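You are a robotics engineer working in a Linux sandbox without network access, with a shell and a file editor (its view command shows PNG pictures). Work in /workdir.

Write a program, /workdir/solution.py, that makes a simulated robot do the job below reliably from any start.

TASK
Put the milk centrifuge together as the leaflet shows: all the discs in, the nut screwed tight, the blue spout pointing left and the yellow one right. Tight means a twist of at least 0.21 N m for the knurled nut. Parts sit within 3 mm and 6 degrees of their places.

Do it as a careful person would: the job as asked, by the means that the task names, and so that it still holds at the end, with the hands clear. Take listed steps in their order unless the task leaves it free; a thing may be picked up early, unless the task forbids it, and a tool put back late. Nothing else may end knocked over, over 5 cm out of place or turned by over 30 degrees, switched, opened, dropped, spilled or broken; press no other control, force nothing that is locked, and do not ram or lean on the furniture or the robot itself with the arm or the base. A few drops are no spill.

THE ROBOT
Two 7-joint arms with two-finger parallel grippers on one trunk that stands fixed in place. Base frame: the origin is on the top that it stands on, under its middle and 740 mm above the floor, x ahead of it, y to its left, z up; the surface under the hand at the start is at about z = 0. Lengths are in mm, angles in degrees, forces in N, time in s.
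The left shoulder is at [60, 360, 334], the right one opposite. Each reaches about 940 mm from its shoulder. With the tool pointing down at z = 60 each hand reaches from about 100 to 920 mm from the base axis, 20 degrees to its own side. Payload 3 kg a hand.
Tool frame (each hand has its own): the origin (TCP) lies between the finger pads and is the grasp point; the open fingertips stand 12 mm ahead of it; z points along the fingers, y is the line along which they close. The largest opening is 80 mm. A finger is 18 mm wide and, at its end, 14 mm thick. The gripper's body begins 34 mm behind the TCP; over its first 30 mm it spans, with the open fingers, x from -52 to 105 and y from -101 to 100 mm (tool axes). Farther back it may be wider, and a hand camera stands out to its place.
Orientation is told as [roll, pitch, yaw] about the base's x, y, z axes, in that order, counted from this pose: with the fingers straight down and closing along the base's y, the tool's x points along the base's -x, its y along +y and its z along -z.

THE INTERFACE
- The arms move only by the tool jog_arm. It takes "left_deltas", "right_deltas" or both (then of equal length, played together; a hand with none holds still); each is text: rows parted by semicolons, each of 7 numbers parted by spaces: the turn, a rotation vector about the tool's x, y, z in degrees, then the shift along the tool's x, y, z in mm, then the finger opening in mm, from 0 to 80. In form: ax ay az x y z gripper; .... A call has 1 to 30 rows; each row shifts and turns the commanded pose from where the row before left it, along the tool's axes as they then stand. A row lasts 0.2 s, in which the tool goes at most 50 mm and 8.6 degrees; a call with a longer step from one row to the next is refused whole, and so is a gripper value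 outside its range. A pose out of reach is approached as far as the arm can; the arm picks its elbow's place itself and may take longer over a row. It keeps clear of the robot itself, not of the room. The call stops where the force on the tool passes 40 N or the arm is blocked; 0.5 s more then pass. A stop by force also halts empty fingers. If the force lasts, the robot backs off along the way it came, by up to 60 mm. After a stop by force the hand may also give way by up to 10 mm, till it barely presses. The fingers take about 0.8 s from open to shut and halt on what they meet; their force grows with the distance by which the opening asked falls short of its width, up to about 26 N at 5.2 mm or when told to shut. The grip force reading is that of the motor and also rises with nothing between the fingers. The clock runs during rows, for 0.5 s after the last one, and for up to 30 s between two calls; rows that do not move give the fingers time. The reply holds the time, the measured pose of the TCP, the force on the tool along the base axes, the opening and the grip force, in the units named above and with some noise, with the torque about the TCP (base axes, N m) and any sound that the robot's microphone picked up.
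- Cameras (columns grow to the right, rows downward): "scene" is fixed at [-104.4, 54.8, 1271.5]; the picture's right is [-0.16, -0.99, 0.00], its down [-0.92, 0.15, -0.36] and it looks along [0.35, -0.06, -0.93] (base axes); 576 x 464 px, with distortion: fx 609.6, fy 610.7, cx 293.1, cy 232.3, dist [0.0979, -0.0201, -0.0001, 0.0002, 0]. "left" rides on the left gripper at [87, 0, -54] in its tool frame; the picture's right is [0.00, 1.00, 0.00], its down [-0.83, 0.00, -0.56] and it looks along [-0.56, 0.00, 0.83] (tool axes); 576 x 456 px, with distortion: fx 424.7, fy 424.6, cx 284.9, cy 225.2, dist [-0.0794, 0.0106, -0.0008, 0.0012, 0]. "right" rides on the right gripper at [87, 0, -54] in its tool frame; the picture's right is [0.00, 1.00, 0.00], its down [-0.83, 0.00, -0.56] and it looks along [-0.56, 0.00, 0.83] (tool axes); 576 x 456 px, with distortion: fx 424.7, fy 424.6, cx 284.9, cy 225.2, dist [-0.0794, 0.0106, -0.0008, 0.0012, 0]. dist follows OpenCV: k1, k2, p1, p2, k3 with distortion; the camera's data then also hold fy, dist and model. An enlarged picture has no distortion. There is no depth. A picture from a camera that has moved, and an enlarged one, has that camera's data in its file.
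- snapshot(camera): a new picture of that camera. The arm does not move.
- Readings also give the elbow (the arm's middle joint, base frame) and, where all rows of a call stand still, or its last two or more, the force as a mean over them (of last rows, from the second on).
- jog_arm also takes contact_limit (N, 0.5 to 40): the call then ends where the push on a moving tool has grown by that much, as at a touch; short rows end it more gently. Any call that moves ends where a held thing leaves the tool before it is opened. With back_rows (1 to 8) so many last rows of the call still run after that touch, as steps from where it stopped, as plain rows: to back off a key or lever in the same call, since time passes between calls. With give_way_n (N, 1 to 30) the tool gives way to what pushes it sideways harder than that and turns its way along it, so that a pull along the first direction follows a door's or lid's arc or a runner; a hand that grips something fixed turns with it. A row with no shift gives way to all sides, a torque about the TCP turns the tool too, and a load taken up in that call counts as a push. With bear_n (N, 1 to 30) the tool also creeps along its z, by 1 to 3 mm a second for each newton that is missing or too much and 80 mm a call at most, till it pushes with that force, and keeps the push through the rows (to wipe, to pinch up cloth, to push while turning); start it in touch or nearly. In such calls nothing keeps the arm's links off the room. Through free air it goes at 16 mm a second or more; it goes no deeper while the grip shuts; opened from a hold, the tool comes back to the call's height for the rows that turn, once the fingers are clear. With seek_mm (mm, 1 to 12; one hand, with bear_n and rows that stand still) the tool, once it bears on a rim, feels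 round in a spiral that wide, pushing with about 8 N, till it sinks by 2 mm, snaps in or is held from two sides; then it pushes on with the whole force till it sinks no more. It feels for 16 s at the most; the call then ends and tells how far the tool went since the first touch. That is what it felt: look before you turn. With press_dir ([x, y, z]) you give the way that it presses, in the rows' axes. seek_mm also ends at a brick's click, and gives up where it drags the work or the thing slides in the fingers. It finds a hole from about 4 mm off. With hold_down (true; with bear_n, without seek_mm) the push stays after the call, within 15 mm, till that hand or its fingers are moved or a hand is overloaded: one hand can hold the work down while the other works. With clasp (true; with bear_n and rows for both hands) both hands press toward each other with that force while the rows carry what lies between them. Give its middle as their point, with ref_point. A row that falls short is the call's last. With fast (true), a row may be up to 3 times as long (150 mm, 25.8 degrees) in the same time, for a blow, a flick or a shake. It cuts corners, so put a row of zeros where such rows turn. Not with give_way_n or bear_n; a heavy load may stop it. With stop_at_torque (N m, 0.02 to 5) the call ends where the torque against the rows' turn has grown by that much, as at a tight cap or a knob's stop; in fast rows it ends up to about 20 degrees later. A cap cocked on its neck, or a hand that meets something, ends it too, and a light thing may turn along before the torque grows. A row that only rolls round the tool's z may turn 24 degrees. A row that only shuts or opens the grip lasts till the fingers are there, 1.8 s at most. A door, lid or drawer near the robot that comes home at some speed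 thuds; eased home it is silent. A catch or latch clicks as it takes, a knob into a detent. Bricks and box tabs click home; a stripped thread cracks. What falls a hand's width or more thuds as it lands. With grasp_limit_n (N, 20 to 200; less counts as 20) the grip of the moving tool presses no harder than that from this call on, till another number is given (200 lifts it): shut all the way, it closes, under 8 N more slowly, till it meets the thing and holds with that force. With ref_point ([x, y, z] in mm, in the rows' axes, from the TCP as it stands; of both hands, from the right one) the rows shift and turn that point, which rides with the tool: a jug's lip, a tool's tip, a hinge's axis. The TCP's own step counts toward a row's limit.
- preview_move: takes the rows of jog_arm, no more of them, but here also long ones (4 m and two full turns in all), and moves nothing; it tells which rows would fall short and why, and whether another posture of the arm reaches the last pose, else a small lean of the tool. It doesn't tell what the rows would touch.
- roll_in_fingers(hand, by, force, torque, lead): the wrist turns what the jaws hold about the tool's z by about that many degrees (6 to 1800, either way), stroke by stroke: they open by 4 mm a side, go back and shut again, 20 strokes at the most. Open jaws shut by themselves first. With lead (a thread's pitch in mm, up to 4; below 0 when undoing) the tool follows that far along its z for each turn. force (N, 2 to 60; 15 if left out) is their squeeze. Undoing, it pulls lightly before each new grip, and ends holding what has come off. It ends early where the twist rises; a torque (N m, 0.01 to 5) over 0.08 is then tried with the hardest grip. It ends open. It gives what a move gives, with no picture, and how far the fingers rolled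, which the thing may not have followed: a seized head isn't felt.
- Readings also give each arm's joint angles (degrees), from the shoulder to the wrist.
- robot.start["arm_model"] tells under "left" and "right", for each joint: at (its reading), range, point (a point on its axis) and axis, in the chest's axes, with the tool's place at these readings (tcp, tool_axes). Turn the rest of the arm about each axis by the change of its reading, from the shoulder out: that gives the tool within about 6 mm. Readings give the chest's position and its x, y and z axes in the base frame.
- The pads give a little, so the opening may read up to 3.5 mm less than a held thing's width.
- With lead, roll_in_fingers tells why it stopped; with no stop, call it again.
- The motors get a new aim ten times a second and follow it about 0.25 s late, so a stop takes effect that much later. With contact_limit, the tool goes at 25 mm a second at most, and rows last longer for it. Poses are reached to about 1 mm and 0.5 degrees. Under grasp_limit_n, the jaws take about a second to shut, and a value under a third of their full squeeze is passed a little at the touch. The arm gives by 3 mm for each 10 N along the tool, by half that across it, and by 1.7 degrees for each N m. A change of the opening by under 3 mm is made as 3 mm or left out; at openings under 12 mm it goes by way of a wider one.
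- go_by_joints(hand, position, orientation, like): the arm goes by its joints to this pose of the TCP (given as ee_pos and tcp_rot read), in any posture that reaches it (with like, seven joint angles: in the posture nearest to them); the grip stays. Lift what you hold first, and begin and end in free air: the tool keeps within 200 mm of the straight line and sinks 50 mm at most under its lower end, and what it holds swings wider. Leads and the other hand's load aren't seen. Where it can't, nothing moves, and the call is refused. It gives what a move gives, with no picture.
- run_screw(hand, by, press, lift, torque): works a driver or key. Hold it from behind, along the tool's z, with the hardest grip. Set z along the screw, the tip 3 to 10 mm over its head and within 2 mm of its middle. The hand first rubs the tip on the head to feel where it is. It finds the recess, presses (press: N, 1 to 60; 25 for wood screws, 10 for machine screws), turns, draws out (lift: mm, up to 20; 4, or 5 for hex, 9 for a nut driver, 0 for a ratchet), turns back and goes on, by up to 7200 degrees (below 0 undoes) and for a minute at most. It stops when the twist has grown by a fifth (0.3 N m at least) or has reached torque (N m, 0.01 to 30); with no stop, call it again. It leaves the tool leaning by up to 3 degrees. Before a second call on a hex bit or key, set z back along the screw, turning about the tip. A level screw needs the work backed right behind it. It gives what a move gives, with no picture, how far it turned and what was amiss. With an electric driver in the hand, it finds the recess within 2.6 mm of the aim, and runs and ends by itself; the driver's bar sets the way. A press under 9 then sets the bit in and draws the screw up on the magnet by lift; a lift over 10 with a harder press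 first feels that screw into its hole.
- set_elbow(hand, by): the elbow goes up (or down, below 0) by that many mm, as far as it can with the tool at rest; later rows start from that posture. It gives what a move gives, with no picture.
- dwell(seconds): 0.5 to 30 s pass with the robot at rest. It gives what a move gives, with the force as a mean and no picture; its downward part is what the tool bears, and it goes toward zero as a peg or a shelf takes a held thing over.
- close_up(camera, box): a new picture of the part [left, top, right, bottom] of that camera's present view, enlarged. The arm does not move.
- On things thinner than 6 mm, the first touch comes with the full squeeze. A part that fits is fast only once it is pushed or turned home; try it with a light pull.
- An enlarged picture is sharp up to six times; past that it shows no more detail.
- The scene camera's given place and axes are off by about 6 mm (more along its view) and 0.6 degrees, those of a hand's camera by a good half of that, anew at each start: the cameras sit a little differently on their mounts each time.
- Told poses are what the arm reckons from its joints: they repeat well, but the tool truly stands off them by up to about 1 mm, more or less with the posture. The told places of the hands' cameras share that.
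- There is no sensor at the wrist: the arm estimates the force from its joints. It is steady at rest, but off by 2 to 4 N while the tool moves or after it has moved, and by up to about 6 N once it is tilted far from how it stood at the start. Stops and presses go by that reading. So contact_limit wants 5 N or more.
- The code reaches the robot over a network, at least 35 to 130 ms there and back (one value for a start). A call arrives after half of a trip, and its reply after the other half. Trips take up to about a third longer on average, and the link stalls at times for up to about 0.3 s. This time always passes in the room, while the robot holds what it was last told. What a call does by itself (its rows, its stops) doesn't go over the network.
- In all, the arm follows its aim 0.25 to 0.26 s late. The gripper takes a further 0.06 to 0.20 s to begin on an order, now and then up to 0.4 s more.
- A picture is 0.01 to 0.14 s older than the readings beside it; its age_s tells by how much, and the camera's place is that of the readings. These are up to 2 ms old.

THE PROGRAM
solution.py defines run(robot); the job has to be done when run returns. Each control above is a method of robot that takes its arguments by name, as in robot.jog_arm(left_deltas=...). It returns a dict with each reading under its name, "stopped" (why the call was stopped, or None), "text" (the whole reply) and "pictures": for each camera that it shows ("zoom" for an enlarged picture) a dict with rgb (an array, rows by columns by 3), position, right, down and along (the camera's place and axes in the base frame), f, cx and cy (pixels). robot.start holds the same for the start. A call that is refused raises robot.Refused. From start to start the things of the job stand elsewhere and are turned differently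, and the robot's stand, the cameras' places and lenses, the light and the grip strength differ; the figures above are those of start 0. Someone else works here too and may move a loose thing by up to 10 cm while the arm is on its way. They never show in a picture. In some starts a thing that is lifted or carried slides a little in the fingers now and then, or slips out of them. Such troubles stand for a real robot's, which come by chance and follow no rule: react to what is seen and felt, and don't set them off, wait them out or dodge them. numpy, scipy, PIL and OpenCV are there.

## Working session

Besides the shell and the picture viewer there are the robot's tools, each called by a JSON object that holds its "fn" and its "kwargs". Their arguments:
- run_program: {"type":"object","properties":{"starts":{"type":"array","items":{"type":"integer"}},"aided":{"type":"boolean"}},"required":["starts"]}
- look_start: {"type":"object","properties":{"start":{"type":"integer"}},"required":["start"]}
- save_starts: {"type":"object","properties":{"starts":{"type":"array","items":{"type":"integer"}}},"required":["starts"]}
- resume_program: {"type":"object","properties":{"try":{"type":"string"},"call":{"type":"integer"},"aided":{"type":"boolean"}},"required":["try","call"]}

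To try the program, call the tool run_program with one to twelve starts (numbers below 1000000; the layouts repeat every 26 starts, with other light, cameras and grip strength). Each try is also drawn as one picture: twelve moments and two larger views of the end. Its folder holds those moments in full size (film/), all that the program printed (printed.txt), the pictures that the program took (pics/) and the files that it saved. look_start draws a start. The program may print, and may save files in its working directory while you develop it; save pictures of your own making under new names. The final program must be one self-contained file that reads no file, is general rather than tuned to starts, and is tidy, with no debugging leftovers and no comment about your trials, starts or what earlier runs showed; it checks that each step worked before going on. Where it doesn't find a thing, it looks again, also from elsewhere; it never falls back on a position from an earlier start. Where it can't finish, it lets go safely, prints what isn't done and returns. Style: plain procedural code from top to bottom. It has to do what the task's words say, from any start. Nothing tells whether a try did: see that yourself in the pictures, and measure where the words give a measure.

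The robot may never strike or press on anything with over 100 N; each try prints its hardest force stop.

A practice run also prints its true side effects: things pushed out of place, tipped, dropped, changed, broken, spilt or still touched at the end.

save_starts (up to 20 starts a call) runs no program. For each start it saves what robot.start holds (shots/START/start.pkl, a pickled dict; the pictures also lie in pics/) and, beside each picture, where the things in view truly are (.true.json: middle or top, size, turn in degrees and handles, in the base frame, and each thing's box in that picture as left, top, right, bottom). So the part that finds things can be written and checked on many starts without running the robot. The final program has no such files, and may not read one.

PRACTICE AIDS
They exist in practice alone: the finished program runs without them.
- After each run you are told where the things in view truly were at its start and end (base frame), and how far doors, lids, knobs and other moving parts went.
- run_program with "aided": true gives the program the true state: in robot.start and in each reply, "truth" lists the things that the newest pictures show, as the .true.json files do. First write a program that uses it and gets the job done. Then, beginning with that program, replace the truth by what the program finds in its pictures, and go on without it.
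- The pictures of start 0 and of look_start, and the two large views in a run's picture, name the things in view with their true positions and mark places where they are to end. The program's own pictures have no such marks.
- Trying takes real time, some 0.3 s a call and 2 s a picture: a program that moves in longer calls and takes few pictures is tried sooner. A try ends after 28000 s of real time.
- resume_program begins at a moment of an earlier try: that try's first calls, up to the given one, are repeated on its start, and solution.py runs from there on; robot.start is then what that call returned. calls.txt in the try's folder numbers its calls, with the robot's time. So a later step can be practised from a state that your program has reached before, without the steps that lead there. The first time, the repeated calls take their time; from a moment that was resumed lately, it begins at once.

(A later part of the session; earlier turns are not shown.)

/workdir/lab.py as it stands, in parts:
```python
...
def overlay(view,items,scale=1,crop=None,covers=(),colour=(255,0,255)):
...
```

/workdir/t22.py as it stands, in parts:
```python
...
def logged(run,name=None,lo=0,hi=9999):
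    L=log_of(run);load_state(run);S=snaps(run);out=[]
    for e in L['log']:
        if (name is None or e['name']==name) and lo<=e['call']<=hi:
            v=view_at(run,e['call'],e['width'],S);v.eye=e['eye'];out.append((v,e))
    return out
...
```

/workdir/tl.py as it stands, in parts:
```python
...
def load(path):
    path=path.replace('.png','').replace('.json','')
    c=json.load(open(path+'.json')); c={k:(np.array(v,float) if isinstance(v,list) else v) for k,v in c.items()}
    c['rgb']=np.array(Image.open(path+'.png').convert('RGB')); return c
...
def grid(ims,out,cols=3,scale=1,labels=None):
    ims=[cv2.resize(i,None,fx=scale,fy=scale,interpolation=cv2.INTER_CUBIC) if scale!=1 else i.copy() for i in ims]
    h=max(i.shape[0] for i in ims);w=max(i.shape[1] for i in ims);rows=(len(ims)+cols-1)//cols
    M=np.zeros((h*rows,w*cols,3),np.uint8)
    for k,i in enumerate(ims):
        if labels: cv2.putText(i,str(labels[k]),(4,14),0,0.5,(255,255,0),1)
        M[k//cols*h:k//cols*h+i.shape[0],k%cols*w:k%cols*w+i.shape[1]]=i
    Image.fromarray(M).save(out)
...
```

```bash
cd /workdir && cat src/i_place.py src/z_dev.py
```

```text
# ---------------------------------------------------------------- putting in place

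def stack_covers():
    return [(PARTS[thing.name], thing.pose) for thing in now.stack[:1] + now.stack[1:][-3:]]


def roll(hand, degrees, step, **options):
    """Rolls the tool about its z; gives why it was stopped, or None."""
    count = int(abs(degrees) / step) + 1
    return play(hand, [[0, 0, degrees / count, 0, 0, 0, now.opening[hand]]] * count, **options)


def turn_nut(hand, free):
    """One stroke, fast for as many degrees as the nut surely runs free; says whether it is tight."""
    start = tool(hand)

    def turned():
        return wrap(yaw_of(start) - yaw_of(tool(hand)) - STROKE / 2) + STROKE / 2

    if free > 20:
        jog(hand, raised(start, -1))
        roll(hand, min(free, STROKE), 22, stop_at_torque=2 * TIGHT)
    for _ in range(3):
        if turned() > STROKE - 20 or not roll(hand, STROKE - 10 - turned(), 4, stop_at_torque=TIGHT):
            break
        # The twist's reading is noisy: the nut is tight only if it withstands that twist once more.
        before = turned()
        stopped = roll(hand, 10, 1.5, stop_at_torque=TIGHT)
        note('   tight?', before, turned(), stopped, now.reading[hand + '_ft_torque'])
        if stopped and turned() < before + 4:
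            return True, turned()
    return False, turned()


def screw_down(seat):
    """Runs the held nut down its thread, stroke by stroke, until it is tight."""
    hand = now.held.hand
    start = tool(hand)
    nut = start @ now.held.grip
    for _ in range(18):
        tight, turned = turn_nut(hand, (nut[2, 3] - seat[2, 3] - 1.4) * 360 / LEAD)
        if tight and TEST: strip_test(hand)
        if tight:
            return
        set_fingers(hand, now.held.span + 10)
        roll(hand, -turned, 22)
        guess = raised(seat, nut[2, 3] - seat[2, 3] - LEAD * turned / 360)
        view = look(hand)
        nut, support = locate([view], 'nut', guess, (1, 1, 1.5, 0, 0, 0), stack_covers())
        note('nut', turned, nut[:3, 3] - seat[:3, 3], support, tool(hand)[:3, 3] - seat[:3, 3], now.reading[hand + '_force'])
        remember(view, 'nut', nut)
        if support < 0.15:
            break
        settle(hand, pose([*seat[:2, 3], max(nut[2, 3], seat[2, 3]) + 14], start[:3, :3]), 0.8)
        set_fingers(hand, 0)
    release()
    raise Setback('the nut does not get tight')


def aim(view, seat):
    """The seat; for the float and the tap it is moved onto the axis of the part that guides them."""
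    held, under = now.held, now.stack[-1]
    T, support = locate([view], under.name, under.pose, (1, 1, 0.2, 0, 0, 0), [(PARTS[held.name], view.tool @ held.grip)])
    note('under', (T - now.machine)[:3, 3], support)
    if held.name in ('float', 'tap') and support > 0.2:
        return pose([*T[:2, 3], seat[2, 3]], seat[:3, :3])
    return seat


def insert(seat):
    """Lowers the held part onto its guide by touch; where it catches, it is tried a little aside."""
    held = now.held
    hand, name, how = held.hand, held.name, HANDLING[held.name]

    def at(height):
        return pose(miss) @ raised(seat, height - seat[2, 3]) @ np.linalg.inv(held.grip)

    floor = lowest(name, held.grip, seat)
    top = max(how.entry + 5, floor + 5, 162 if name in ('base', 'hood') else 0)
    home = max(floor, how.entry if name == 'nut' else seat[2, 3])
    miss = np.zeros(3)
    for attempt in range(8):
        settle(hand, at(top), 1)
        before, view = tool(hand) @ held.grip, look(hand)
        check_grip(view, stack_covers())
        if attempt == 0:
            seat = aim(view, seat)
        else:
            # A part that has caught is tipped in the fingers, away from the side that it must go to.
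            tipped = ((tool(hand) @ held.grip)[:3, 2] - before[:3, 2]) @ tool(hand)[:3, :3] * (1, 4, 0)
            note('   tipped', np.degrees(tipped))
            if length(tipped) > 0.03 and attempt < 4:
                miss = miss - 1.1 * unit(tool(hand)[:3, :3] @ tipped * (1, 1, 0))
            else:
                miss = 1.5 * heading(137 * attempt)
        settle(hand, at(top), 0.4)
        lower(hand, at(floor), 4)
        T = tool(hand) @ held.grip
        note('lowered', T[:3, 3] - seat[:3, 3], 'home', home - seat[2, 3], now.reading[hand + '_force'])
        if T[2, 3] < home + 3:
            return
    raise Setback('the %s does not go in' % name)


def inspect(hand, name, seat):
    """The pose of a part that was let go over its seat, or None, and whether it sits right."""
    swivel, found = 3 * bool(PARTS[name].bars), None
    for rise in (0, 35):
        if rise:
            jog(hand, raised(tool(hand), rise))
        view = look(hand)
        T, support = locate([view], name, seat, (2, 2, 3, 2, 2, swivel), stack_covers())
        note('seated', name, (T - seat)[:3, 3], 'tilt', tilt_of(T), 'yaw', wrap(yaw_of(T) - yaw_of(seat)), support)
        remember(view, name, T)
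        level, level_support = locate([view], name, seat, (1.5, 1.5, 0.2, 0, 0, swivel), stack_covers())
        note('   level', (level - seat)[:3, 3], level_support)
        if level_support > 0.8 * support:
            T, support = level, level_support
        if support > 0.2:
            found = T
            askew = abs(wrap(yaw_of(T) - yaw_of(seat))) if 'spout' in name else 0
            if apart(T, seat) < 2.5 and abs(T[2, 3] - seat[2, 3]) < 2.5 and max(tilt_of(T), askew) < 4:
                return T, True
    return found, False


def place():
    """Puts the held part in; if it does not sit right, it is taken up and put in again."""
    hand, name = now.held.hand, now.held.name
    ease, q, seat = placing(hand, name, now.held.grip)
    note('place', name, q, ease)
    if ease == -np.inf:
        raise Setback('the %s cannot be put in with this grip' % name)
    travel(hand, q)
    check_grip(look(hand))
    for _ in range(3):
        held = now.held
        insert(seat)
        if name == 'nut':
            screw_down(seat)
        release()
        T, right = inspect(hand, name, seat)
        note('RIGHT' if right else 'WRONG')
        if right:
            now.stack.append(Record(name=name, pose=T))
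            return
        now.hints = [seat[:2, 3]]
        if T is None or name == 'nut' or T[2, 3] < lowest(name, held.grip, seat) - 1.5:
            break
        set_fingers(hand, held.span + HANDLING[name].spare)
        if not grasp(Record(name=name, pose=T), hand, held.grip, held.span):
            break
    raise Setback('the %s does not sit right' % name)


# ---------------------------------------------------------------- the whole job

def back_off():
    """After a setback: draws the hands up, and puts down what is still held."""
    for hand in HANDS:
        rise = 50 if tool(hand)[2, 3] < 300 else 0
        if now.held and now.held.hand == hand and apart(tool(hand) @ now.held.grip, now.machine) < 20:
            rise = max(rise, 170 - (tool(hand) @ now.held.grip)[2, 3])
        if rise:
            jog(hand, raised(tool(hand), rise), 8)
    if now.held:
        hand = now.held.hand
        if width(hand) < 0.4 * now.held.span:
            now.held, now.hints = None, [tool(hand)[:2, 3]]
        else:
            put_aside()


def assemble(name):
    for now.retries in range(7):
        try:
            if now.retries:
                back_off()
            if name in ('base', 'hood', 'blue spout', 'yellow spout', 'chamber', 'tank'):
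                make_room(name)
            fetch(name)
            return place()
        except (Setback, now.robot.Refused) as trouble:
            note('SETBACK', trouble)
            last = trouble
    raise last


def begin(robot):
    now.robot, now.reading, now.dice = robot, dict(robot.start), np.random.default_rng(0)
    now.limits = np.array(robot.start['arm_model']['right']['range'], float)
    now.mounts = {hand: np.linalg.inv(tool(hand)) @ told_pose(robot.start['pictures'][hand]) for hand in HANDS}
    now.corrections = {hand: np.eye(4) for hand in HANDS}
    now.opening = {hand: 80 for hand in HANDS}
    now.table, now.held, now.retries = {}, None, 0
    now.loose, now.stack, now.hints, now.mistaken = [], [], [], []


def give_up(trouble):
    """Lets go safely and tells what is left."""
    print('Not done (%s): %s' % (trouble, ', '.join(ORDER[max(len(now.stack) - 1, 0):])))
    with suppress(Setback, now.robot.Refused):
        back_off()
    with suppress(Setback, now.robot.Refused):
        if now.held:
            hand = now.held.hand
            lower(hand, raised(tool(hand), -(tool(hand) @ now.held.grip)[2, 3]), 5)
            release()


def run(robot):
    begin(robot)
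    try:
        survey()
        for name in ORDER:
            assemble(name)
    except (Setback, robot.Refused) as trouble:
        give_up(trouble)
    for hand in HANDS:
        with suppress(Setback, robot.Refused):
            rest(hand)


# ---------------------------------------------------------------- development only
import pickle, time, os, traceback
np.set_printoptions(precision=1, suppress=True, linewidth=200)
LOG, SAID, VIEWS, OFFS = [], [], [], []
TEST = True
NOTES = open('notes.txt', 'w')
CALLS = [0]
T0 = time.time()


def note(*items):
    words = ['%d|%.0f|%.0f' % (CALLS[0], now.reading['time'], time.time() - T0), *['%.2f' % v if isinstance(v, (float, np.floating)) else v for v in items]]
    print(*words, file=NOTES, flush=True)
    if items[0] in ('SETBACK', 'WRONG', 'SOUND') and len(SAID) < 8:
        SAID.append(1)
        print(*words)


SEEN_KEYS = set()


def note_reply(control, arguments, reply):
    if reply['stopped'] and ('contact_limit' not in arguments or 'passed' in reply['stopped']): note('STOPPED', control, reply['stopped'][:110])
    for line in reply['text'].split('\n'):
        key = line.split(':')[0]
        if key not in now.robot.start and key != 'stopped' and control != 'snapshot' and not key.startswith(('left', 'right')): note('SOUND', line[:150])
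    if control == 'snapshot':
        hand = arguments['camera']
        OFFS.append((CALLS[0], hand, np.array(reply['pictures'][hand]['position']) - apply(tool(hand), (87, 0, -54.)), joints(hand)))


def strip_test(hand):
    for degrees in (2, 3, 10):
        y = yaw_of(tool(hand))
        play(hand, [[0, 0, degrees / 2, 0, 0, 0, 0]] * 2 + still(hand, 3))
        note('strip', degrees, y - yaw_of(tool(hand)), now.reading[hand + '_ft_torque'], width(hand))


def remember(view, name, T):
    LOG.append(dict(call=view.call, camera=view.camera, told=view.told, name=name, pose=T, tool=view.tool, eye=eye_of(view), width=width(view.camera),
                    held=now.held and now.held.name, stack=[(t.name, t.pose) for t in now.stack]))


class Counted:
    def __init__(self, robot):
        self.robot, self.start, self.Refused = robot, robot.start, robot.Refused

    def __getattr__(self, name):
        def counted(**kw):
            reply = getattr(self.robot, name)(**kw)
            CALLS[0] += 1
            return reply
        return counted


plain_look = look


def look(hand):
    view = plain_look(hand)
    view.call = CALLS[0]
    VIEWS.append(dict(call=view.call, camera=hand, width=width(hand), joints=joints(hand), place=view.tool[:3, 3]))
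    return view


STATES = {}


def checkpoint():
    state = {k: v for k, v in vars(now).items() if k not in ('robot', 'options')}
    state['reading'] = {k: v for k, v in now.reading.items() if k != 'pictures'}
    STATES[CALLS[0]] = pickle.dumps(state)


plain_assemble, plain_run = assemble, run


def assemble(name):
    checkpoint()
    if len(now.stack) == 1: print('missing', missing())
    if len(now.stack) > STOP_AFTER:
        raise SystemExit
    note('=====', name)
    plain_assemble(name)


def run(robot):
    try:
        if RESUME:
            vars(now).update(pickle.loads(RESUME[1]))
            CALLS[0] = RESUME[0]
            if TEST:
                for h in HANDS: now.mounts[h][:3, 3] = (87, 0, -54)
                for t in now.loose + now.stack: t.pose[:3, 3] -= (-0.1, -0.7, 0)
                now.solids[0][0, 3] = -835
            now.robot = Counted(robot)
            for name in ORDER[len(now.stack) - 1:]:
                assemble(name)
            for hand in HANDS:
                rest(hand)
        else:
            plain_run(Counted(robot))
    except SystemExit:
        pass
    except Exception:
        print(traceback.format_exc()[-400:])
        note(traceback.format_exc())
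    pickle.dump(dict(log=LOG, states=STATES, views=VIEWS, offs=OFFS), open('log.pkl', 'wb'))
```

```bash
cd /workdir && ls runs | tail -8 && ls runs/019*/ && grep -v SOUND runs/019*/notes.txt | cut -c1-190 | head -150
```

```text
016_start17
016_start6
016_start7
016_start8
016_start9
017_start2
018_start2
019_start2
calls.txt
film
film.png
log.pkl
notes.txt
pics
printed.txt
solution.py
423|530|0 ===== nut
427|536|6    review tank 0.41 1.12
427|536|6    review nut 0.45 0.65
427|536|6    review float 0.34 1.17
427|536|6 plan nut right [-20.3   9.2   0.9 154.9  -0.5  15.9 -64. ] pitch 0 span 32 96.52 37.15
431|540|10 measured nut [ 441.8 -495.1   -0.1] [ 0.2 -1.  -0.1] tilt 0.51 0.36
431|540|10    level [ 441.9 -495.1   -0. ] 0.35
433|541|11 measured nut [ 442.  -495.5   -0.1] [ 0.1 -0.3 -0.1] tilt 0.64 0.35
433|541|11    level [ 441.9 -495.7    0. ] 0.34
438|547|15    lower  -0.20
438|547|15 down [ 0.6  0.4 -0.2] [0.5, -1.5, 1.4]
439|548|17 shut 28.80 35.00 [0.7, -1.8, 1.3]
440|548|17 gripped [ 0.9 -0.3 13.9] [ 0.3 -0.4 -0.1] 0.42 free [-0.2 -0.1  0.2] [ 0.3  0.1 -0. ] 0.44
443|551|22 in hand nut same 0.40 slid 0.40 [-0.9  0.   0.5] [-0.1 -0.6 -0. ] 28.80
443|551|22 place nut [  58.7   -6.6   -3.4  147.9   -0.6   38.9 -139. ] 50.96
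447|557|30 in hand nut same 0.40 slid 0.40 [-0.1 -0.1  0.1] [ 0.2 -0.1 -0. ] 28.80
449|558|33 in hand nut same 0.42 slid 0.41 [-2.2 -0.1  1.2] [ 0.4 -1.  -0. ] 28.80
449|558|33 under [ 0.7 -0.  95.4] 0.40
455|563|40    lower stopped in row 3 (right hand): the force on the tool changed 3.86
455|563|40 lowered [0.8 0.2 9.9] home 10.00 [1.3, 2.1, 1.7]
460|571|52 nut 220.70 [1.5 0.8 8.5] 0.36 [-0.7 -0.1 23. ] [0.9, -0.7, -0.5]
467|581|62 nut 220.30 [1.5 1.  7.5] 0.32 [-0.3 -0.  20.8] [1.7, -0.6, 0.5]
475|592|73 nut 220.40 [1.3 0.8 6.4] 0.35 [-0.6 -0.1 20.3] [1.2, 0.3, 2.2]
482|603|88 nut 219.80 [1.4 0.8 5.9] 0.37 [ 0.1 -0.  19.7] [-0.1, 0.1, 1.2]
489|613|100 nut 220.10 [1.5 0.7 4.9] 0.39 [-0.2  0.2 18.6] [-0.6, 1.2, 1.7]
496|624|113 nut 220.10 [1.6 0.8 3.9] 0.35 [ 0.7  0.3 17.6] [2.1, -0.6, 1.2]
503|634|126 nut 219.90 [1.6 0.9 2.9] 0.36 [-0.3  0.6 16.9] [1.3, 0.9, 1.0]
510|645|139 nut 220.00 [1.7 0.7 2.2] 0.35 [ 0.  -0.5 16.1] [0.3, -0.6, 0.6]
518|657|155 nut 210.00 [1.5 0.7 1.2] 0.34 [ 0.1  0.1 15.3] [0.4, 0.6, 0.2]
525|676|188 nut 209.80 [1.6 0.8 0.3] 0.38 [-0.4  0.1 15. ] [1.1, 0.5, 1.1]
532|696|289 nut 209.80 [ 1.9  0.6 -0.2] 0.34 [ 0.7 -0.3 14.5] [1.5, -0.1, 1.9]
535|701|363 STOPPED jog_arm stopped in row 7 (right hand): the torque grew by the amount asked; the commanded pose is now the measured one
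536|702|387 STOPPED jog_arm stopped in row 3 (right hand): the torque grew by the amount asked; the commanded pose is now the measured one
536|702|387    tight? 18.40 19.30 stopped in row 3 (right hand): the torque grew by the amount asked; the commanded pose is now the measured one [0.3, 0.09, -0.16]
537|704|422 strip 2 1.20 [0.37, 0.01, 0.33] 28.30
538|705|459 strip 3 3.00 [-0.12, 0.0, 0.26] 28.30
539|707|495 strip 10 10.20 [0.03, 0.19, 0.11] 29.00
543|711|510 seated nut [ 1.2 -0.1  0. ] tilt 0.17 yaw -0.00 0.40
543|711|510    level [ 1.2 -0.1  0. ] 0.40
543|711|510 RIGHT
543|711|510 ===== blue spout
547|720|518    review blue spout 0.50 0.33
547|720|518 plan blue spout left [ 69.7  19.7   6.  133.5  -4.4  27.  -49. ] pitch 0 span 21 91.22 99
552|727|523 measured blue spout [ 133.  -209.9    0.9] [ 0.6 -0.   0.9] tilt 0.24 0.51
552|727|523    level [ 132.5 -210.6    0.1] 0.49
554|728|525 measured blue spout [ 132.1 -210.3   -0.3] [-0.4  0.3 -0.4] tilt 0.57 0.55
554|728|525    level [ 132.  -210.9   -0.1] 0.51
557|733|529    lower  0.45
557|733|529 down [ 0.4 -0.4  0.5] [-0.1, -1.6, 2.0]
558|735|530 shut 20.90 35.80 [-0.1, -2.1, 2.0]
559|735|531 gripped [-83.1  -0.3  27.6] [ 0.6  0.7 -0.1] 0.59 free [-0.5 -0.1  1.4] [0.1 0.5 0. ] 0.59
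562|738|536 in hand blue spout same 0.66 slid 0.68 [-0.3 -0.7  1.1] [0.4 0.4 0.3] 20.90
562|738|536 place blue spout [ 42.6 -20.3   5.7 158.6   3.1  41.8 -44. ] 47.09
565|742|542 in hand blue spout same 0.70 slid 0.72 [-0.4 -0.6  1.4] [0.5 0.5 0.2] 20.90
567|744|545 in hand blue spout same 0.60 slid 0.64 [ 0.5 -0.3  0.6] [0.4 0.5 0.1] 20.90
567|744|545 under [  1.2  -0.1 148. ] 0.00
573|750|556    lower stopped in row 4 (left hand): the force on the tool changed  2.36
573|750|556 lowered [ 0.  -0.6  0.1] home 0.00 [-2.0, -0.7, 2.3]
577|754|561 seated blue spout [-0.1 -1.5 -1. ] tilt 0.80 yaw -0.16 0.50
577|754|561    level [ 0.1 -0.7  0.1] 0.47
577|754|561 RIGHT
577|754|561 ===== yellow spout
580|761|568    review yellow spout 0.49 0.52
580|761|568 plan yellow spout left [69.4 59.  -0.6 62.   0.6 59.  76. ] pitch 0 span 21 95.82 56.37
584|765|571 measured yellow spout [ 253.8 -371.5    0.1] [0.7 0.8 0.1] tilt 0.40 0.50
584|765|571    level [ 253.8 -371.5    0.1] 0.48
586|766|573 measured yellow spout [ 253.9 -371.7    0.1] [ 0.1 -0.1  0. ] tilt 0.70 0.47
586|766|573    level [ 253.8 -371.7    0.1] 0.41
590|771|577    lower  0.25
590|771|577 down [-0.1  0.1  0.3] [-0.3, 0.4, 3.3]
591|772|579 shut 20.30 35.10 [-0.3, 0.3, 3.0]
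592|772|579 gripped [84.2 -0.3 26.6] [-0.3 -0.1  0.7] 0.37 free [-0.2  0.2 -0. ] [0.5 0.6 0.3] 0.41
595|776|584 in hand yellow spout same 0.01 slid 0.07 [ 5.6 -0.6  1.6] [ 0.1  2.  -0.4] 13.90
595|776|584 SETBACK the yellow spout has slipped
596|776|585 STOPPED jog_arm stopped in row 1 (left hand): the held thing left the tool; the commanded pose is now the measured one
600|785|593 search [ 337.  -361.3] ['yellow spout'] [('yellow spout', array([ 247.7, -374.1,    0. ]), 0.47)]
604|793|601    review yellow spout 0.48 0.50
604|793|601 plan yellow spout left [ 32.   72.5  65.2  76.  -65.9  71.6  61. ] pitch 0 span 3.40 88.89 99
608|797|605 measured yellow spout [ 248.5 -374.5    0.4] [ 0.9 -0.4  0.4] tilt 0.24 0.47
608|797|605    level [ 248.6 -374.7    0.2] 0.45
610|798|606 measured yellow spout [ 248.5 -374.3    0.5] [-0.1  0.4  0.3] tilt 0.21 0.42
610|798|606    level [ 248.7 -374.5    0.3] 0.39
613|803|610    lower  -0.07
613|803|610 down [-0.2  0.4 -0.1] [-0.8, 0.0, 3.3]
614|804|612 shut 3.20 34.90 [-0.6, -0.1, 3.2]
615|804|612 gripped [ -0.  -46.5  35.1] [ 0.1  0.7 -0.1] 0.48 free [ 0.1  0.  -0. ] [-0.  0.  0.] 0.48
618|808|619 in hand yellow spout same 0.56 slid 0.56 [ 0.  -0.  -0.1] [ 0. -0.  0.] 3.20
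618|808|619 place yellow spout [  3.2  -3.6  50.9 138.2   4.5  44.3 -84. ] 52.28
621|814|627 in hand yellow spout same 0.57 slid 0.59 [-0.3 -0.1  0.2] [ 0.1 -0.1 -0.1] 3.20
623|815|630 in hand yellow spout same 0.50 slid 0.53 [ 0.2 -0.1  0. ] [0.1 0.1 0. ] 3.20
623|815|631 under [-0.2 -0.2 72.1] 0.40
628|821|639    lower stopped in row 5 (left hand): the force on the tool changed  2.93
628|821|639 lowered [ 0.2 -0.1  0.5] home 0.00 [-1.2, -0.4, 1.4]
632|825|643 seated yellow spout [ 0.  -0.1  0.5] tilt 0.10 yaw -0.75 0.49
632|825|643    level [-0.1 -0.1  0.3] 0.48
632|825|643 RIGHT
632|825|643 ===== chamber
636|832|652    review tank 0.47 1.33
636|832|652    review chamber 0.40 0.48
636|832|652 plan chamber right [ 23.4   5.9  -1.9 153.1   0.5  21.  -39. ] pitch 0 span 3.40 99.48 40.40
640|836|656 measured chamber [ 408.6 -183.7   -0.1] [ 0.7  0.7 -0.1] tilt 0.06 0.56
640|836|656    level [ 408.6 -183.7   -0.1] 0.56
642|838|657 measured chamber [ 408.5 -183.8   -0.1] [-0.2 -0.1 -0. ] tilt 0.10 0.52
642|838|658    level [ 408.4 -184.    -0.1] 0.51
645|842|661    lower  -0.03
645|842|661 down [ 0.2  0.5 -0. ] [1.1, 1.8, 0.3]
646|843|663 shut 2.00 34.90 [0.9, 1.4, 0.2]
647|843|663 gripped [-0.7 46.2 38.6] [1.3 0.9 0.4] 0.45 free [ 0.1 -0.1 -0.1] [ 0. -0.  0.] 0.46
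650|846|668 in hand chamber same 0.02 slid 0.06 [ 3.1 -0.2 -0.4] [ 0.2  4.2 -0. ] 7.70
650|846|668 SETBACK the chamber has slipped
651|847|669 STOPPED jog_arm stopped in row 1 (right hand): the held thing left the tool; the commanded pose is now the measured one
653|850|673 search [ 449.3 -207. ] ['chamber'] [('chamber', array([ 462.8, -206.4,    0. ]), 0.4)]
655|852|678    review tank 0.39 0.31
655|852|678    review chamber 0.41 0.07
655|852|678 plan chamber right [ 24.4  11.    1.1 145.1  -0.5  23.9  41. ] pitch 0 span 3.40 99.48 27.42
659|857|683 measured chamber [ 463.8 -206.4   -0.3] [ 1.   0.  -0.3] tilt 0.10 0.52
659|857|683    level [ 463.7 -206.4   -0.2] 0.50
661|858|684 measured chamber [ 463.6 -206.4   -0.3] [-0.1 -0.1 -0. ] tilt 0.06 0.48
661|858|684    level [ 463.5 -206.4   -0.2] 0.48
664|862|687    lower  0.38
664|862|687 down [-0.   0.3  0.4] [0.4, -0.7, 1.7]
665|863|689 shut 2.70 35.20 [0.4, -0.7, 1.6]
666|863|690 gripped [ -0.4 -46.8  39.2] [0.9 0.3 0.1] 0.43 free [ 0.1  0.  -0.2] [ 0. -0.  0.] 0.44
669|866|695 in hand chamber same 0.45 slid 0.48 [ 0.1  0.1 -0.4] [-0.  -0.2 -0. ] 2.70
669|866|695 place chamber [ 33.5  -3.3  23.8 138.4   1.4  44.5  71. ] 55.33
673|872|703 in hand chamber same 0.41 slid 0.43 [ 0.2  0.  -0.5] [ 0.1 -0.2  0. ] 2.70
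675|873|706 in hand chamber same 0.41 slid 0.44 [ 0.2  0.1 -0.5] [ 0.  -0.1  0. ] 2.70
675|873|706 under [ -0.   -0.3 118. ] 0.48
681|880|716    lower stopped in row 5 (right hand): the force on the tool changed 2.33
681|880|716 lowered [-0.5 -0.7  0.1] home 0.00 [0.6, 0.3, 2.0]
685|884|721 seated chamber [ 0.  -0.5 -0.3] tilt 0.13 yaw -0.00 0.47
685|884|721    level [-0.  -0.5 -0.2] 0.46
685|884|721 RIGHT
685|884|721 ===== float
687|888|725    review tank 0.44 1.69
687|888|725    review float 0.40 1.37
687|888|725 plan float right [-23.9   5.3  -7.5 159.8   2.7  14.9  71. ] pitch 0 span 50 93.27 99
691|893|729 measured float [ 380.9 -560.3   -0. ] [ 1.1  0.1 -0. ] tilt 0.32 0.52
691|893|729    level [ 380.9 -560.3   -0. ] 0.52
693|894|731 measured float [ 381.1 -560.2   -0.5] [ 0.1  0.1 -0.4] tilt 0.24 0.51
693|894|731    level [ 381.1 -560.2   -0.3] 0.49
696|897|734    lower  0.13
696|897|734 down [-0.2  0.2  0.1] [2.0, -0.9, 0.9]
697|899|736 shut 49.00 35.20 [2.0, -0.8, 1.0]
698|899|737 gripped [-0.  -0.2 19.4] [-0.5  0.1 -0.3] 0.52 free [-0.1  0.   0.1] [-0.  0. -0.] 0.53
701|902|742 in hand float same 0.56 slid 0.59 [-0.4 -0.   0.3] [ 0.1 -0.1 -0. ] 49.00
701|902|742 place float [ 57.3 -11.   -1.9 146.   -0.8  45.1  71. ] 54.78
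705|907|749 in hand float same 0.51 slid 0.55 [-0.4 -0.   0.3] [-0.1 -0.1 -0. ] 49.00
707|908|751 in hand float same 0.48 slid 0.48 [ 0.  -0.  -0.1] [-0.  -0.1 -0. ] 49.00
707|908|751 under [ -0.3  -0.4 149.9] 0.51
```

```bash
cd /workdir && cat t22.py t27.py t15.py && ls shots | head -40
```

```text
from lab import *
def logged(run,name=None,lo=0,hi=9999):
    L=log_of(run);load_state(run);S=snaps(run);out=[]
    for e in L['log']:
        if (name is None or e['name']==name) and lo<=e['call']<=hi:
            v=view_at(run,e['call'],e['width'],S);v.eye=e['eye'];out.append((v,e))
    return out
if __name__=='__main__':
    a=sys.argv[1:];es=logged(a[0],None if a[1]=='-' else a[1],int(a[2]),int(a[3]))[:12]
    tl.grid([overlay(v,[(e['name'],e['pose'])]+([e['stack'][-1]] if len(a)>4 else [])) for v,e in es],'v/s.png',4 if len(es)>6 else 3,0.75 if len(es)>6 else 1,['%d %s'%(e['call'],e['name']) for v,e in es])
from lab import *
run=sys.argv[1];S=snaps(run);ims=[]
for c in map(int,sys.argv[2:]):
    im=np.array(Image.open(S[c]).convert('RGB'));cv2.putText(im,str(c),(5,20),0,0.7,(255,0,255),2);ims.append(im)
while len(ims)%3 and len(ims)>2: ims.append(0*ims[0])
Image.fromarray(np.vstack([np.hstack(ims[k:k+3]) for k in range(0,len(ims),3)])).save('v/s.png')
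"""offline: the planning for every part in every logged layout, with picks faked"""
from lab import *
def pick(plans):
    p=plans[0];th=p.thing;forget(th);now.held=Record(name=th.name,hand=p.hand,span=p.span,grip=p.grip,seen=p.grip,home=th.pose)
    now.reading[p.hand+'_width']=p.span
    if p.ease<50 or p.room<1 or (p.pitch and th.name!='ring') or th.name in('tap','blue spout'):
        print('    %s@%s d%.0f t%.0f y%.0f: %s hover %d pitch %d span %d ease %.0f room %.1f'%(th.name,th.pose[:3,3].round().astype(int).tolist(),apart(th.pose,now.machine),tilt_of(th.pose),yaw_of(th.pose),p.hand,p.hover,p.pitch,p.span,p.ease,p.room))
def travel(hand,q): now.fake=tool_at(hand,q)
def jog(hand,T,*a,**k): now.fake=T
lower=jog
def tool(hand): return now.fake
def look(hand): pass
def check_grip(v): pass
def release(): now.held=None
def search(h): pass
def note(*a):
    if a[0] in ('aside','make room'): print('    ',*a)
import lab
vars(lab).update(pick=pick,travel=travel,jog=jog,lower=lower,tool=tool,look=look,check_grip=check_grip,release=release,search=search,note=note)
for s in [int(a) for a in sys.argv[1:]] or list(RUNS):
    vs=survey_views(RUNS[s]);t0=time.time();now.loose=find(vs,ORDER,[]);print(s,now.machine[:2,3],'missing',missing(),'%.0fs'%(time.time()-t0),'min score',min((round(float(t.score),2),t.name) for t in now.loose));t0=time.time()
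    for h in HANDS: now.reading[h+'_joint angles']=RESTING;now.reading[h+'_width']=80
    for name in ORDER:
        try:
            if name in ('base', 'hood', 'blue spout', 'yellow spout', 'chamber', 'tank'): make_room(name)
            fetch(name)
        except Setback as e:
            print('    SETBACK',e)
            for t in now.loose:
                if t.name==name: forget(t);break
        now.held=None;now.stack.append(Record(name=name,pose=seat_of(name)))
    print('   %.0fs'%(time.time()-t0))
0
1
10
11
12
13
14
15
16
17
18
19
2
3
4
5
6
7
8
9
```

```bash
cd /workdir && grep -v SOUND runs/019*/notes.txt | cut -c1-190 | sed -n '151,215p'; cat lab.py; cat runs/019*/printed.txt | head -40; sed -n '530,545p' runs/019*/calls.txt | cut -c1-300
```

```text
710|912|757    lower stopped in row 4 (right hand): the force on the tool changed 2.96
710|912|757 lowered [0.5 0.8 0.5] home 0.00 [1.8, 0.7, 1.6]
714|917|762 seated float [ 0.8 -0.   0.2] tilt 0.37 yaw -0.00 0.49
714|917|762    level [ 0.8 -0.   0.1] 0.47
714|917|762 RIGHT
714|917|762 ===== tank
716|921|767    review tap 0.42 1.42
716|921|767    review tank 0.36 0.83
716|921|767 plan tank right [ -0.6  13.9   3.4 131.5  -4.2  44.5  81. ] pitch 0 span 2.60 101.58 24.29
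720|925|771 measured tank [ 481.8 -358.2    0.1] [1.2 1.1 0.1] tilt 0.08 0.48
720|925|771    level [ 481.7 -358.1    0.1] 0.47
722|926|773 measured tank [ 481.7 -358.    -0.8] [-0.   0.1 -0.9] tilt 0.15 0.47
722|926|773    level [ 481.8 -357.8   -0.5] 0.43
728|933|777    lower  0.58
728|933|777 down [-0.3  0.5  0.6] [0.4, -0.1, 1.6]
729|934|779 shut 3.10 34.40 [1.1, -0.4, 1.9]
730|934|780 gripped [  1.5 -62.8  79. ] [-0.7  2.2  0.2] 0.26 free [ 0.6  0.  -0.7] [ 1.6 -0.1 -0. ] 0.45
733|937|785 in hand tank same 0.42 slid 0.46 [ 0.8  0.5 -0.8] [0.1 0.3 0. ] 3.10
733|937|785 place tank [ 19.8   1.6  39.2 122.   -3.7  65.9  76. ] 55.11
737|945|798 in hand tank same 0.36 slid 0.36 [ 0.1 -0.   0.1] [ 0.2  0.2 -0. ] 3.10
739|947|801 in hand tank same 0.37 slid 0.39 [ 0.1 -0.   0.1] [0.2 0.2 0. ] 3.10
739|947|801 under [  0.8  -0.  168.1] 0.00
742|951|812    lower stopped in row 4 (right hand): the force on the tool changed 2.01
742|951|812 lowered [ 0.6 -0.4 -0.1] home 0.00 [1.6, -1.4, -0.7]
746|955|817 seated tank [ 0.2  1.6 -0.1] tilt 0.13 yaw 0.00 0.45
746|955|817    level [ 0.1  1.7 -0. ] 0.45
746|955|817 RIGHT
746|955|817 ===== tap
748|957|819    review tap 0.33 0.58
748|957|819 plan tap right [  5.3  19.7   1.4 122.5  -0.8  37.8 -19. ] pitch 0 span 13 86.27 13.55
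752|961|823 measured tap [ 629.2 -293.7   -0.8] [ 0.6 -0.3 -0.8] tilt 0.00 0.47
752|961|823    level [ 628.9 -293.9   -0.1] 0.45
754|962|825 measured tap [ 629.1 -293.6   -1.2] [ 0.2  0.3 -1.1] tilt 0.00 0.39
754|962|825    level [ 628.4 -293.9   -0.1] 0.35
757|966|828    lower  -0.07
757|966|828 down [ 0.1 -0.1 -0.1] [1.0, -0.7, 1.4]
758|967|830 shut 13.30 35.00 [1.4, -0.2, 2.3]
759|967|831 gripped [ 0.3 -0.6 78.9] [ 0.4 -0.2 -0.1] 0.25 free [-0.2 -0.1  0.8] [ 0.1  0.3 -0.1] 0.29
762|970|836 in hand tap same 0.36 slid 0.39 [-2.6  0.1  2.5] [-0.2 -2.4  0.2] 13.30
762|970|836 place tap [ 41.  -21.2  12.9 135.2   5.5  65.5 -39. ] 54.80
766|976|845 in hand tap same 0.22 slid 0.33 [-2.8  0.1  2.8] [ 0.4 -2.  -1.8] 13.30
768|977|847 in hand tap same 0.40 slid 0.56 [ 1.7 -0.  -1.3] [-0.5  2.4  1.7] 13.30
768|977|847 under [  1.2  -0.5 185.7] 0.41
770|980|853    lower stopped in row 6 (right hand): the force on the tool changed 7.24
772|984|865    lower  2.44
772|984|865 lowered [ 0.8  0.7 -0. ] home 0.00 [-1.4, -0.8, 13.4]
776|988|872 seated tap [ 1.8 -3.1  4.5] tilt 0.47 yaw 0.08 0.46
776|988|872    level [2.  0.1 0.1] 0.34
778|990|873 seated tap [ 1.7  0.1 -6.4] tilt 3.03 yaw -0.11 0.55
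778|990|873    level [ 2.2 -1.4  0. ] 0.39
778|990|873 WRONG
778|990|873 SETBACK the tap does not sit right
781|995|881 search [309.4   0.3] ['tap'] []
783|1000|889 search [439.4   0.3] ['tap'] []
785|1005|896 search [309.4 130.3] ['tap'] [('tap', array([195.7, -51.9,   0. ]), 0.27)]
788|1014|904    review tap 0.02 0.30
788|1014|904 moved? tap [195.7 -51.9   0. ] [195.9 -51.8   0. ] 0.02
790|1015|909 search [195.7 -51.9] ['tap'] []
792|1019|915 search [325.7 -51.9] ['tap'] []
795|1027|925 search [195.7  78.1] ['tap'] [('tap', array([ 301.7, -132.8,    0. ]), 0.24)]
795|1027|925 SETBACK something has been moved
797|1032|930    review tap 0.13 1.55
797|1032|930 moved? tap [ 301.7 -132.8    0. ] [ 300.2 -133.1    0. ] 0.13
800|1038|938 search [ 301.7 -132.8] ['tap'] [('tap', array([197.2,  66.1,   0. ]), 0.25)]
800|1038|938 SETBACK something has been moved
"""offline access to logged runs, with all of the sources loaded"""
import pickle,time,sys,json,glob,os
from PIL import Image
import tl
for f in sorted(glob.glob('src/*.py')):
    if 'z_dev' not in f: exec(compile(open(f).read(),f,'exec'))
np.set_printoptions(precision=1,suppress=True,linewidth=190)
def note(*a): pass
def remember(*a): pass
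def eye_of(view): return view.eye if hasattr(view,'eye') else view.told@now.corrections[view.camera]
RUNS={0:'010_start0',**{s:f'015_start{s}' for s in (1,2,3,4)},**{s:f'016_start{s}' for s in range(6,18)}}
import functools
@functools.lru_cache(None)
def log_of(run): return pickle.load(open(f'runs/{run}/log.pkl','rb'))
def load_state(run,call=None):
    st=log_of(run)['states'];vars(now).update(dict(hints=[],mistaken=[],retries=0));vars(now).update(pickle.loads(st[min(st) if call is None else call]));return min(st) if call is None else call
def snaps(run):
    cs=[int(l.split()[0]) for l in open(f'runs/{run}/calls.txt') if 'snapshot' in l]
    fs=sorted(glob.glob(f'runs/{run}/pics/*.png'),key=lambda f:int(f.split('/')[-1].split('_')[0]))[3:]
    return dict(zip(cs[::-1],fs[::-1]))
def view_at(run,call,w=80,S=None):
    f=(S or snaps(run))[call];h=f.split('_')[-1][:-4];now.reading[h+'_width']=w
    pic=tl.load(f);pl=[e['place'] for e in log_of(run).get('views',[]) if e['call']==call and 'place' in e]
    now.reading[h+'_ee_pos']=pl[0] if pl else (told_pose(pic)@np.linalg.inv(now.mounts[h]))[:3,3]
    v=view_of(h,pic);v.eye=v.told@now.corrections[h];v.call=call;return v
def survey_views(run):
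    c=load_state(run);S=snaps(run);vs=[view_at(run,k,80,S) for k in sorted(S) if k<=c]
    return [v for v in vs if v.told[2,3]>500][1:]
def overlay(view,items,scale=1,crop=None,covers=(),colour=(255,0,255)):
    im=np.clip(view.rgb,0,255).astype(np.uint8)
    im=cv2.resize(im,None,fx=scale,fy=scale,interpolation=cv2.INTER_CUBIC);ps=[]
    for name,T in items:
        Tc=np.linalg.inv(eye_of(view))@T
        p,n=seen_edges(view,PARTS[name],Tc,covers)
        if not len(p): continue
        for u in (pixels(view,apply(Tc,p))+0.5)*scale-0.5:
            ps.append(u);cv2.circle(im,(int(round(u[0])),int(round(u[1]))),0 if scale>=3 or scale<1 else 1,colour,-1)
    if crop and ps:
        c=(np.min(ps,0)+np.max(ps,0))/2;x0=int(np.clip(c[0]-crop/2,0,im.shape[1]-crop));y0=int(np.clip(c[1]-crop/2,0,im.shape[0]-crop));im=im[y0:y0+crop,x0:x0+crop]
    return np.ascontiguousarray(im)
455|563|40 SOUND stopped in row 3 (right hand): the force on the tool changed by as much as was asked; the commanded pose now lies on the row's line, as far along as t
535|701|363 SOUND stopped in row 7 (right hand): the torque grew by the amount asked; the commanded pose is now the measured one
536|702|387 SOUND stopped in row 3 (right hand): the torque grew by the amount asked; the commanded pose is now the measured one
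573|750|556 SOUND stopped in row 4 (left hand): the force on the tool changed by as much as was asked; the commanded pose now lies on the row's line, as far along as th
595|776|584 SETBACK the yellow spout has slipped
596|776|585 SOUND stopped in row 1 (left hand): the held thing left the tool; the commanded pose is now the measured one
628|821|639 SOUND stopped in row 5 (left hand): the force on the tool changed by as much as was asked; the commanded pose now lies on the row's line, as far along as th
650|846|668 SETBACK the chamber has slipped
emble(name)
    ~~~~~~~~^^^^^^
  File "solution.py", line 1731, in assemble
    plain_assemble(name)
    ~~~~~~~~~~~~~~^^^^^^
  File "solution.py", line 1610, in assemble
    raise last
  File "solution.py", line 1605, in assemble
    fetch(name)
    ~~~~~^^^^^^
  File "solution.py", line 1422, in fetch
    raise Setback('no hand gets to the %s' % name)
<run_path>.Setback: no hand gets to the tap

530 693.9 s jog_arm
531 696.4 s jog_arm
532 696.5 s snapshot
533 697.4 s jog_arm
534 698.9 s jog_arm
535 701.1 s jog_arm
536 702.2 s jog_arm
537 703.8 s jog_arm
538 705.3 s jog_arm
539 706.9 s jog_arm
540 708.4 s jog_arm
541 710.1 s jog_arm
542 711.3 s jog_arm
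543 711.3 s snapshot
544 715.6 s go_by_joints
545 717.5 s go_by_joints
```

```bash
cd /workdir && python3 - <<'E'
import json,glob
for s in (0,2,12):
    f=sorted(glob.glob(f'shots/{s}/pics/*scene*.true.json'))[0]
    d=json.load(open(f))
    for t in (d if isinstance(d,list) else d.get('things',d)):
        if any(k in json.dumps(t) for k in ('tap','tank','leaflet')): print(s,t)
E
ls start0/pics pics v | head -60
```

```text
pics:

start0/pics:
000_left.json
000_left.png
000_right.json
000_right.png
000_scene.json
000_scene.png

v:
S.pkl
a.png
a.txt
b.png
b.txt
c.png
s.png
t15a.txt
t15b.txt
t15c.txt
```

```bash
cd /workdir && ls shots/0 shots/0/pics; python3 - <<'E'
import json,glob
for s in (0,2,12):
    fs=sorted(glob.glob(f'shots/{s}/**/*.true.json',recursive=True))
    print(fs)
    for f in fs:
        if 'scene' not in f: continue
        d=json.load(open(f))
        for t in (d if isinstance(d,list) else d.get('things',d)):
            if s==0 or any(k in json.dumps(t) for k in ('tap','tank')): print(s,json.dumps(t)[:260])
E
```

```text
shots/0:
pics
start.pkl

shots/0/pics:
000_left.json
000_left.png
000_left.true.json
000_right.json
000_right.png
000_right.true.json
000_scene.json
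000_scene.png
000_scene.true.json
['shots/0/pics/000_left.true.json', 'shots/0/pics/000_right.true.json', 'shots/0/pics/000_scene.true.json']
0 {"name": "bowl base", "centre": [509.0, 10.0, 28.0], "size": [72.0, 72.0, 56.0], "yaw": 114.0, "tilt": 0, "foot_top_z": [0.0, 56.0], "box": [256, 171, 288, 200]}
0 {"name": "rubber ring", "centre": [609.0, 452.0, 4.0], "size": [71.0, 71.0, 8.0], "yaw": 42.0, "tilt": 0, "foot_top_z": [0.0, 8.0], "box": [61, 160, 90, 189]}
0 {"name": "feed cone", "centre": [534.0, 328.0, 24.0], "size": [56.0, 56.0, 48.0], "yaw": -1.0, "tilt": 0, "foot_top_z": [0.0, 48.0], "box": [119, 182, 144, 208]}
0 {"name": "cone disc", "centre": [215.0, 288.0, 7.0], "size": [58.0, 58.0, 13.0], "yaw": 165.0, "tilt": 0, "foot_top_z": [0.0, 13.0], "box": [147, 318, 175, 346]}
0 {"name": "cone disc", "centre": [299.0, 231.0, 25.0], "size": [58.0, 58.0, 13.0], "yaw": -90.0, "tilt": 0, "foot_top_z": [18.0, 32.0], "box": [169, 273, 197, 300]}
0 {"name": "cone disc", "centre": [299.0, 149.0, 25.0], "size": [58.0, 58.0, 13.0], "yaw": -90.0, "tilt": 0, "foot_top_z": [18.0, 32.0], "box": [208, 267, 236, 293]}
0 {"name": "cone disc", "centre": [259.0, 22.0, 11.0], "size": [58.0, 58.0, 13.0], "yaw": 141.0, "tilt": 9, "foot_top_z": [0.0, 22.0], "box": [271, 276, 297, 304]}
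0 {"name": "cone disc", "centre": [381.0, 313.0, 25.0], "size": [58.0, 58.0, 13.0], "yaw": -90.0, "tilt": 0, "foot_top_z": [18.0, 32.0], "box": [128, 243, 155, 269]}
0 {"name": "cone disc", "centre": [381.0, 231.0, 25.0], "size": [58.0, 58.0, 13.0], "yaw": -90.0, "tilt": 0, "foot_top_z": [18.0, 32.0], "box": [166, 237, 193, 263]}
0 {"name": "cone disc", "centre": [381.0, 149.0, 25.0], "size": [58.0, 58.0, 13.0], "yaw": -90.0, "tilt": 0, "foot_top_z": [18.0, 32.0], "box": [204, 231, 231, 257]}
0 {"name": "brass top disc", "centre": [397.0, -3.0, 11.0], "size": [58.0, 58.0, 22.0], "yaw": -42.0, "tilt": 0, "foot_top_z": [0.0, 22.0], "box": [272, 218, 299, 243]}
0 {"name": "bowl hood", "centre": [558.0, 218.0, 26.0], "size": [72.0, 72.0, 52.0], "yaw": -132.0, "tilt": 0, "foot_top_z": [0.0, 52.0], "box": [161, 160, 195, 194]}
0 {"name": "skim milk spout", "centre": [207.0, -313.0, 26.0], "size": [153.0, 97.0, 52.0], "yaw": -69.0, "tilt": 0, "foot_top_z": [0.0, 52.0], "box": [412, 254, 484, 309]}
0 {"name": "cream spout", "centre": [205.0, -540.0, 19.0], "size": [153.0, 97.0, 38.0], "yaw": -143.0, "tilt": 0, "foot_top_z": [0.0, 38.0], "box": [515, 239, 569, 283]}
0 {"name": "float chamber", "centre": [445.0, -184.0, 21.0], "size": [97.0, 97.0, 42.0], "yaw": -143.0, "tilt": 0, "foot_top_z": [0.0, 42.0], "box": [340, 171, 385, 217]}
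0 {"name": "red float", "centre": [616.0, -504.0, 8.0], "size": [50.0, 50.0, 16.0], "yaw": 138.0, "tilt": 0, "foot_top_z": [0.0, 16.0]}
['shots/2/pics/000_left.true.json', 'shots/2/pics/000_right.true.json', 'shots/2/pics/000_scene.true.json']
['shots/12/pics/000_left.true.json', 'shots/12/pics/000_right.true.json', 'shots/12/pics/000_scene.true.json']
```

View /workdir/start0/pics/000_left.png

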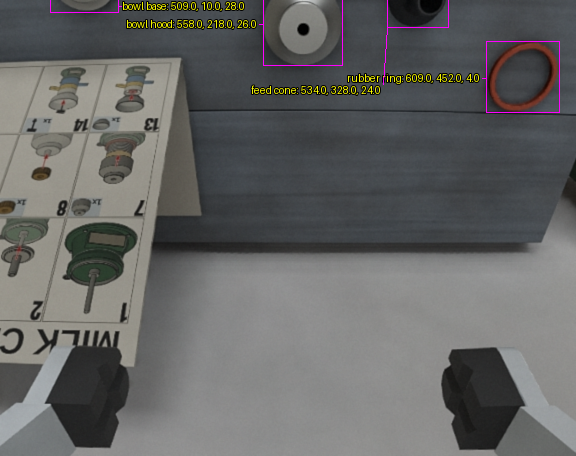

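```bash
cd /workdir && cat > t28.py <<'E'
from t22 import *
a=sys.argv[1:];es=logged(a[0],a[1],int(a[2]),int(a[3]))[:8]
ims=[]
for v,e in es:
    v.rgb=255*(np.clip(v.rgb,0,255)/255)**0.6
    ims.append(overlay(v,[(e['name'],e['pose'])],int(a[4]) if len(a)>4 else 2,456))
tl.grid(ims,'v/s.png',4,1,['%d %s'%(e['call'],e['name']) for v,e in es])
E
python3 t28.py 019_start2 tap 750 780 2
```

```text
(no output)
```

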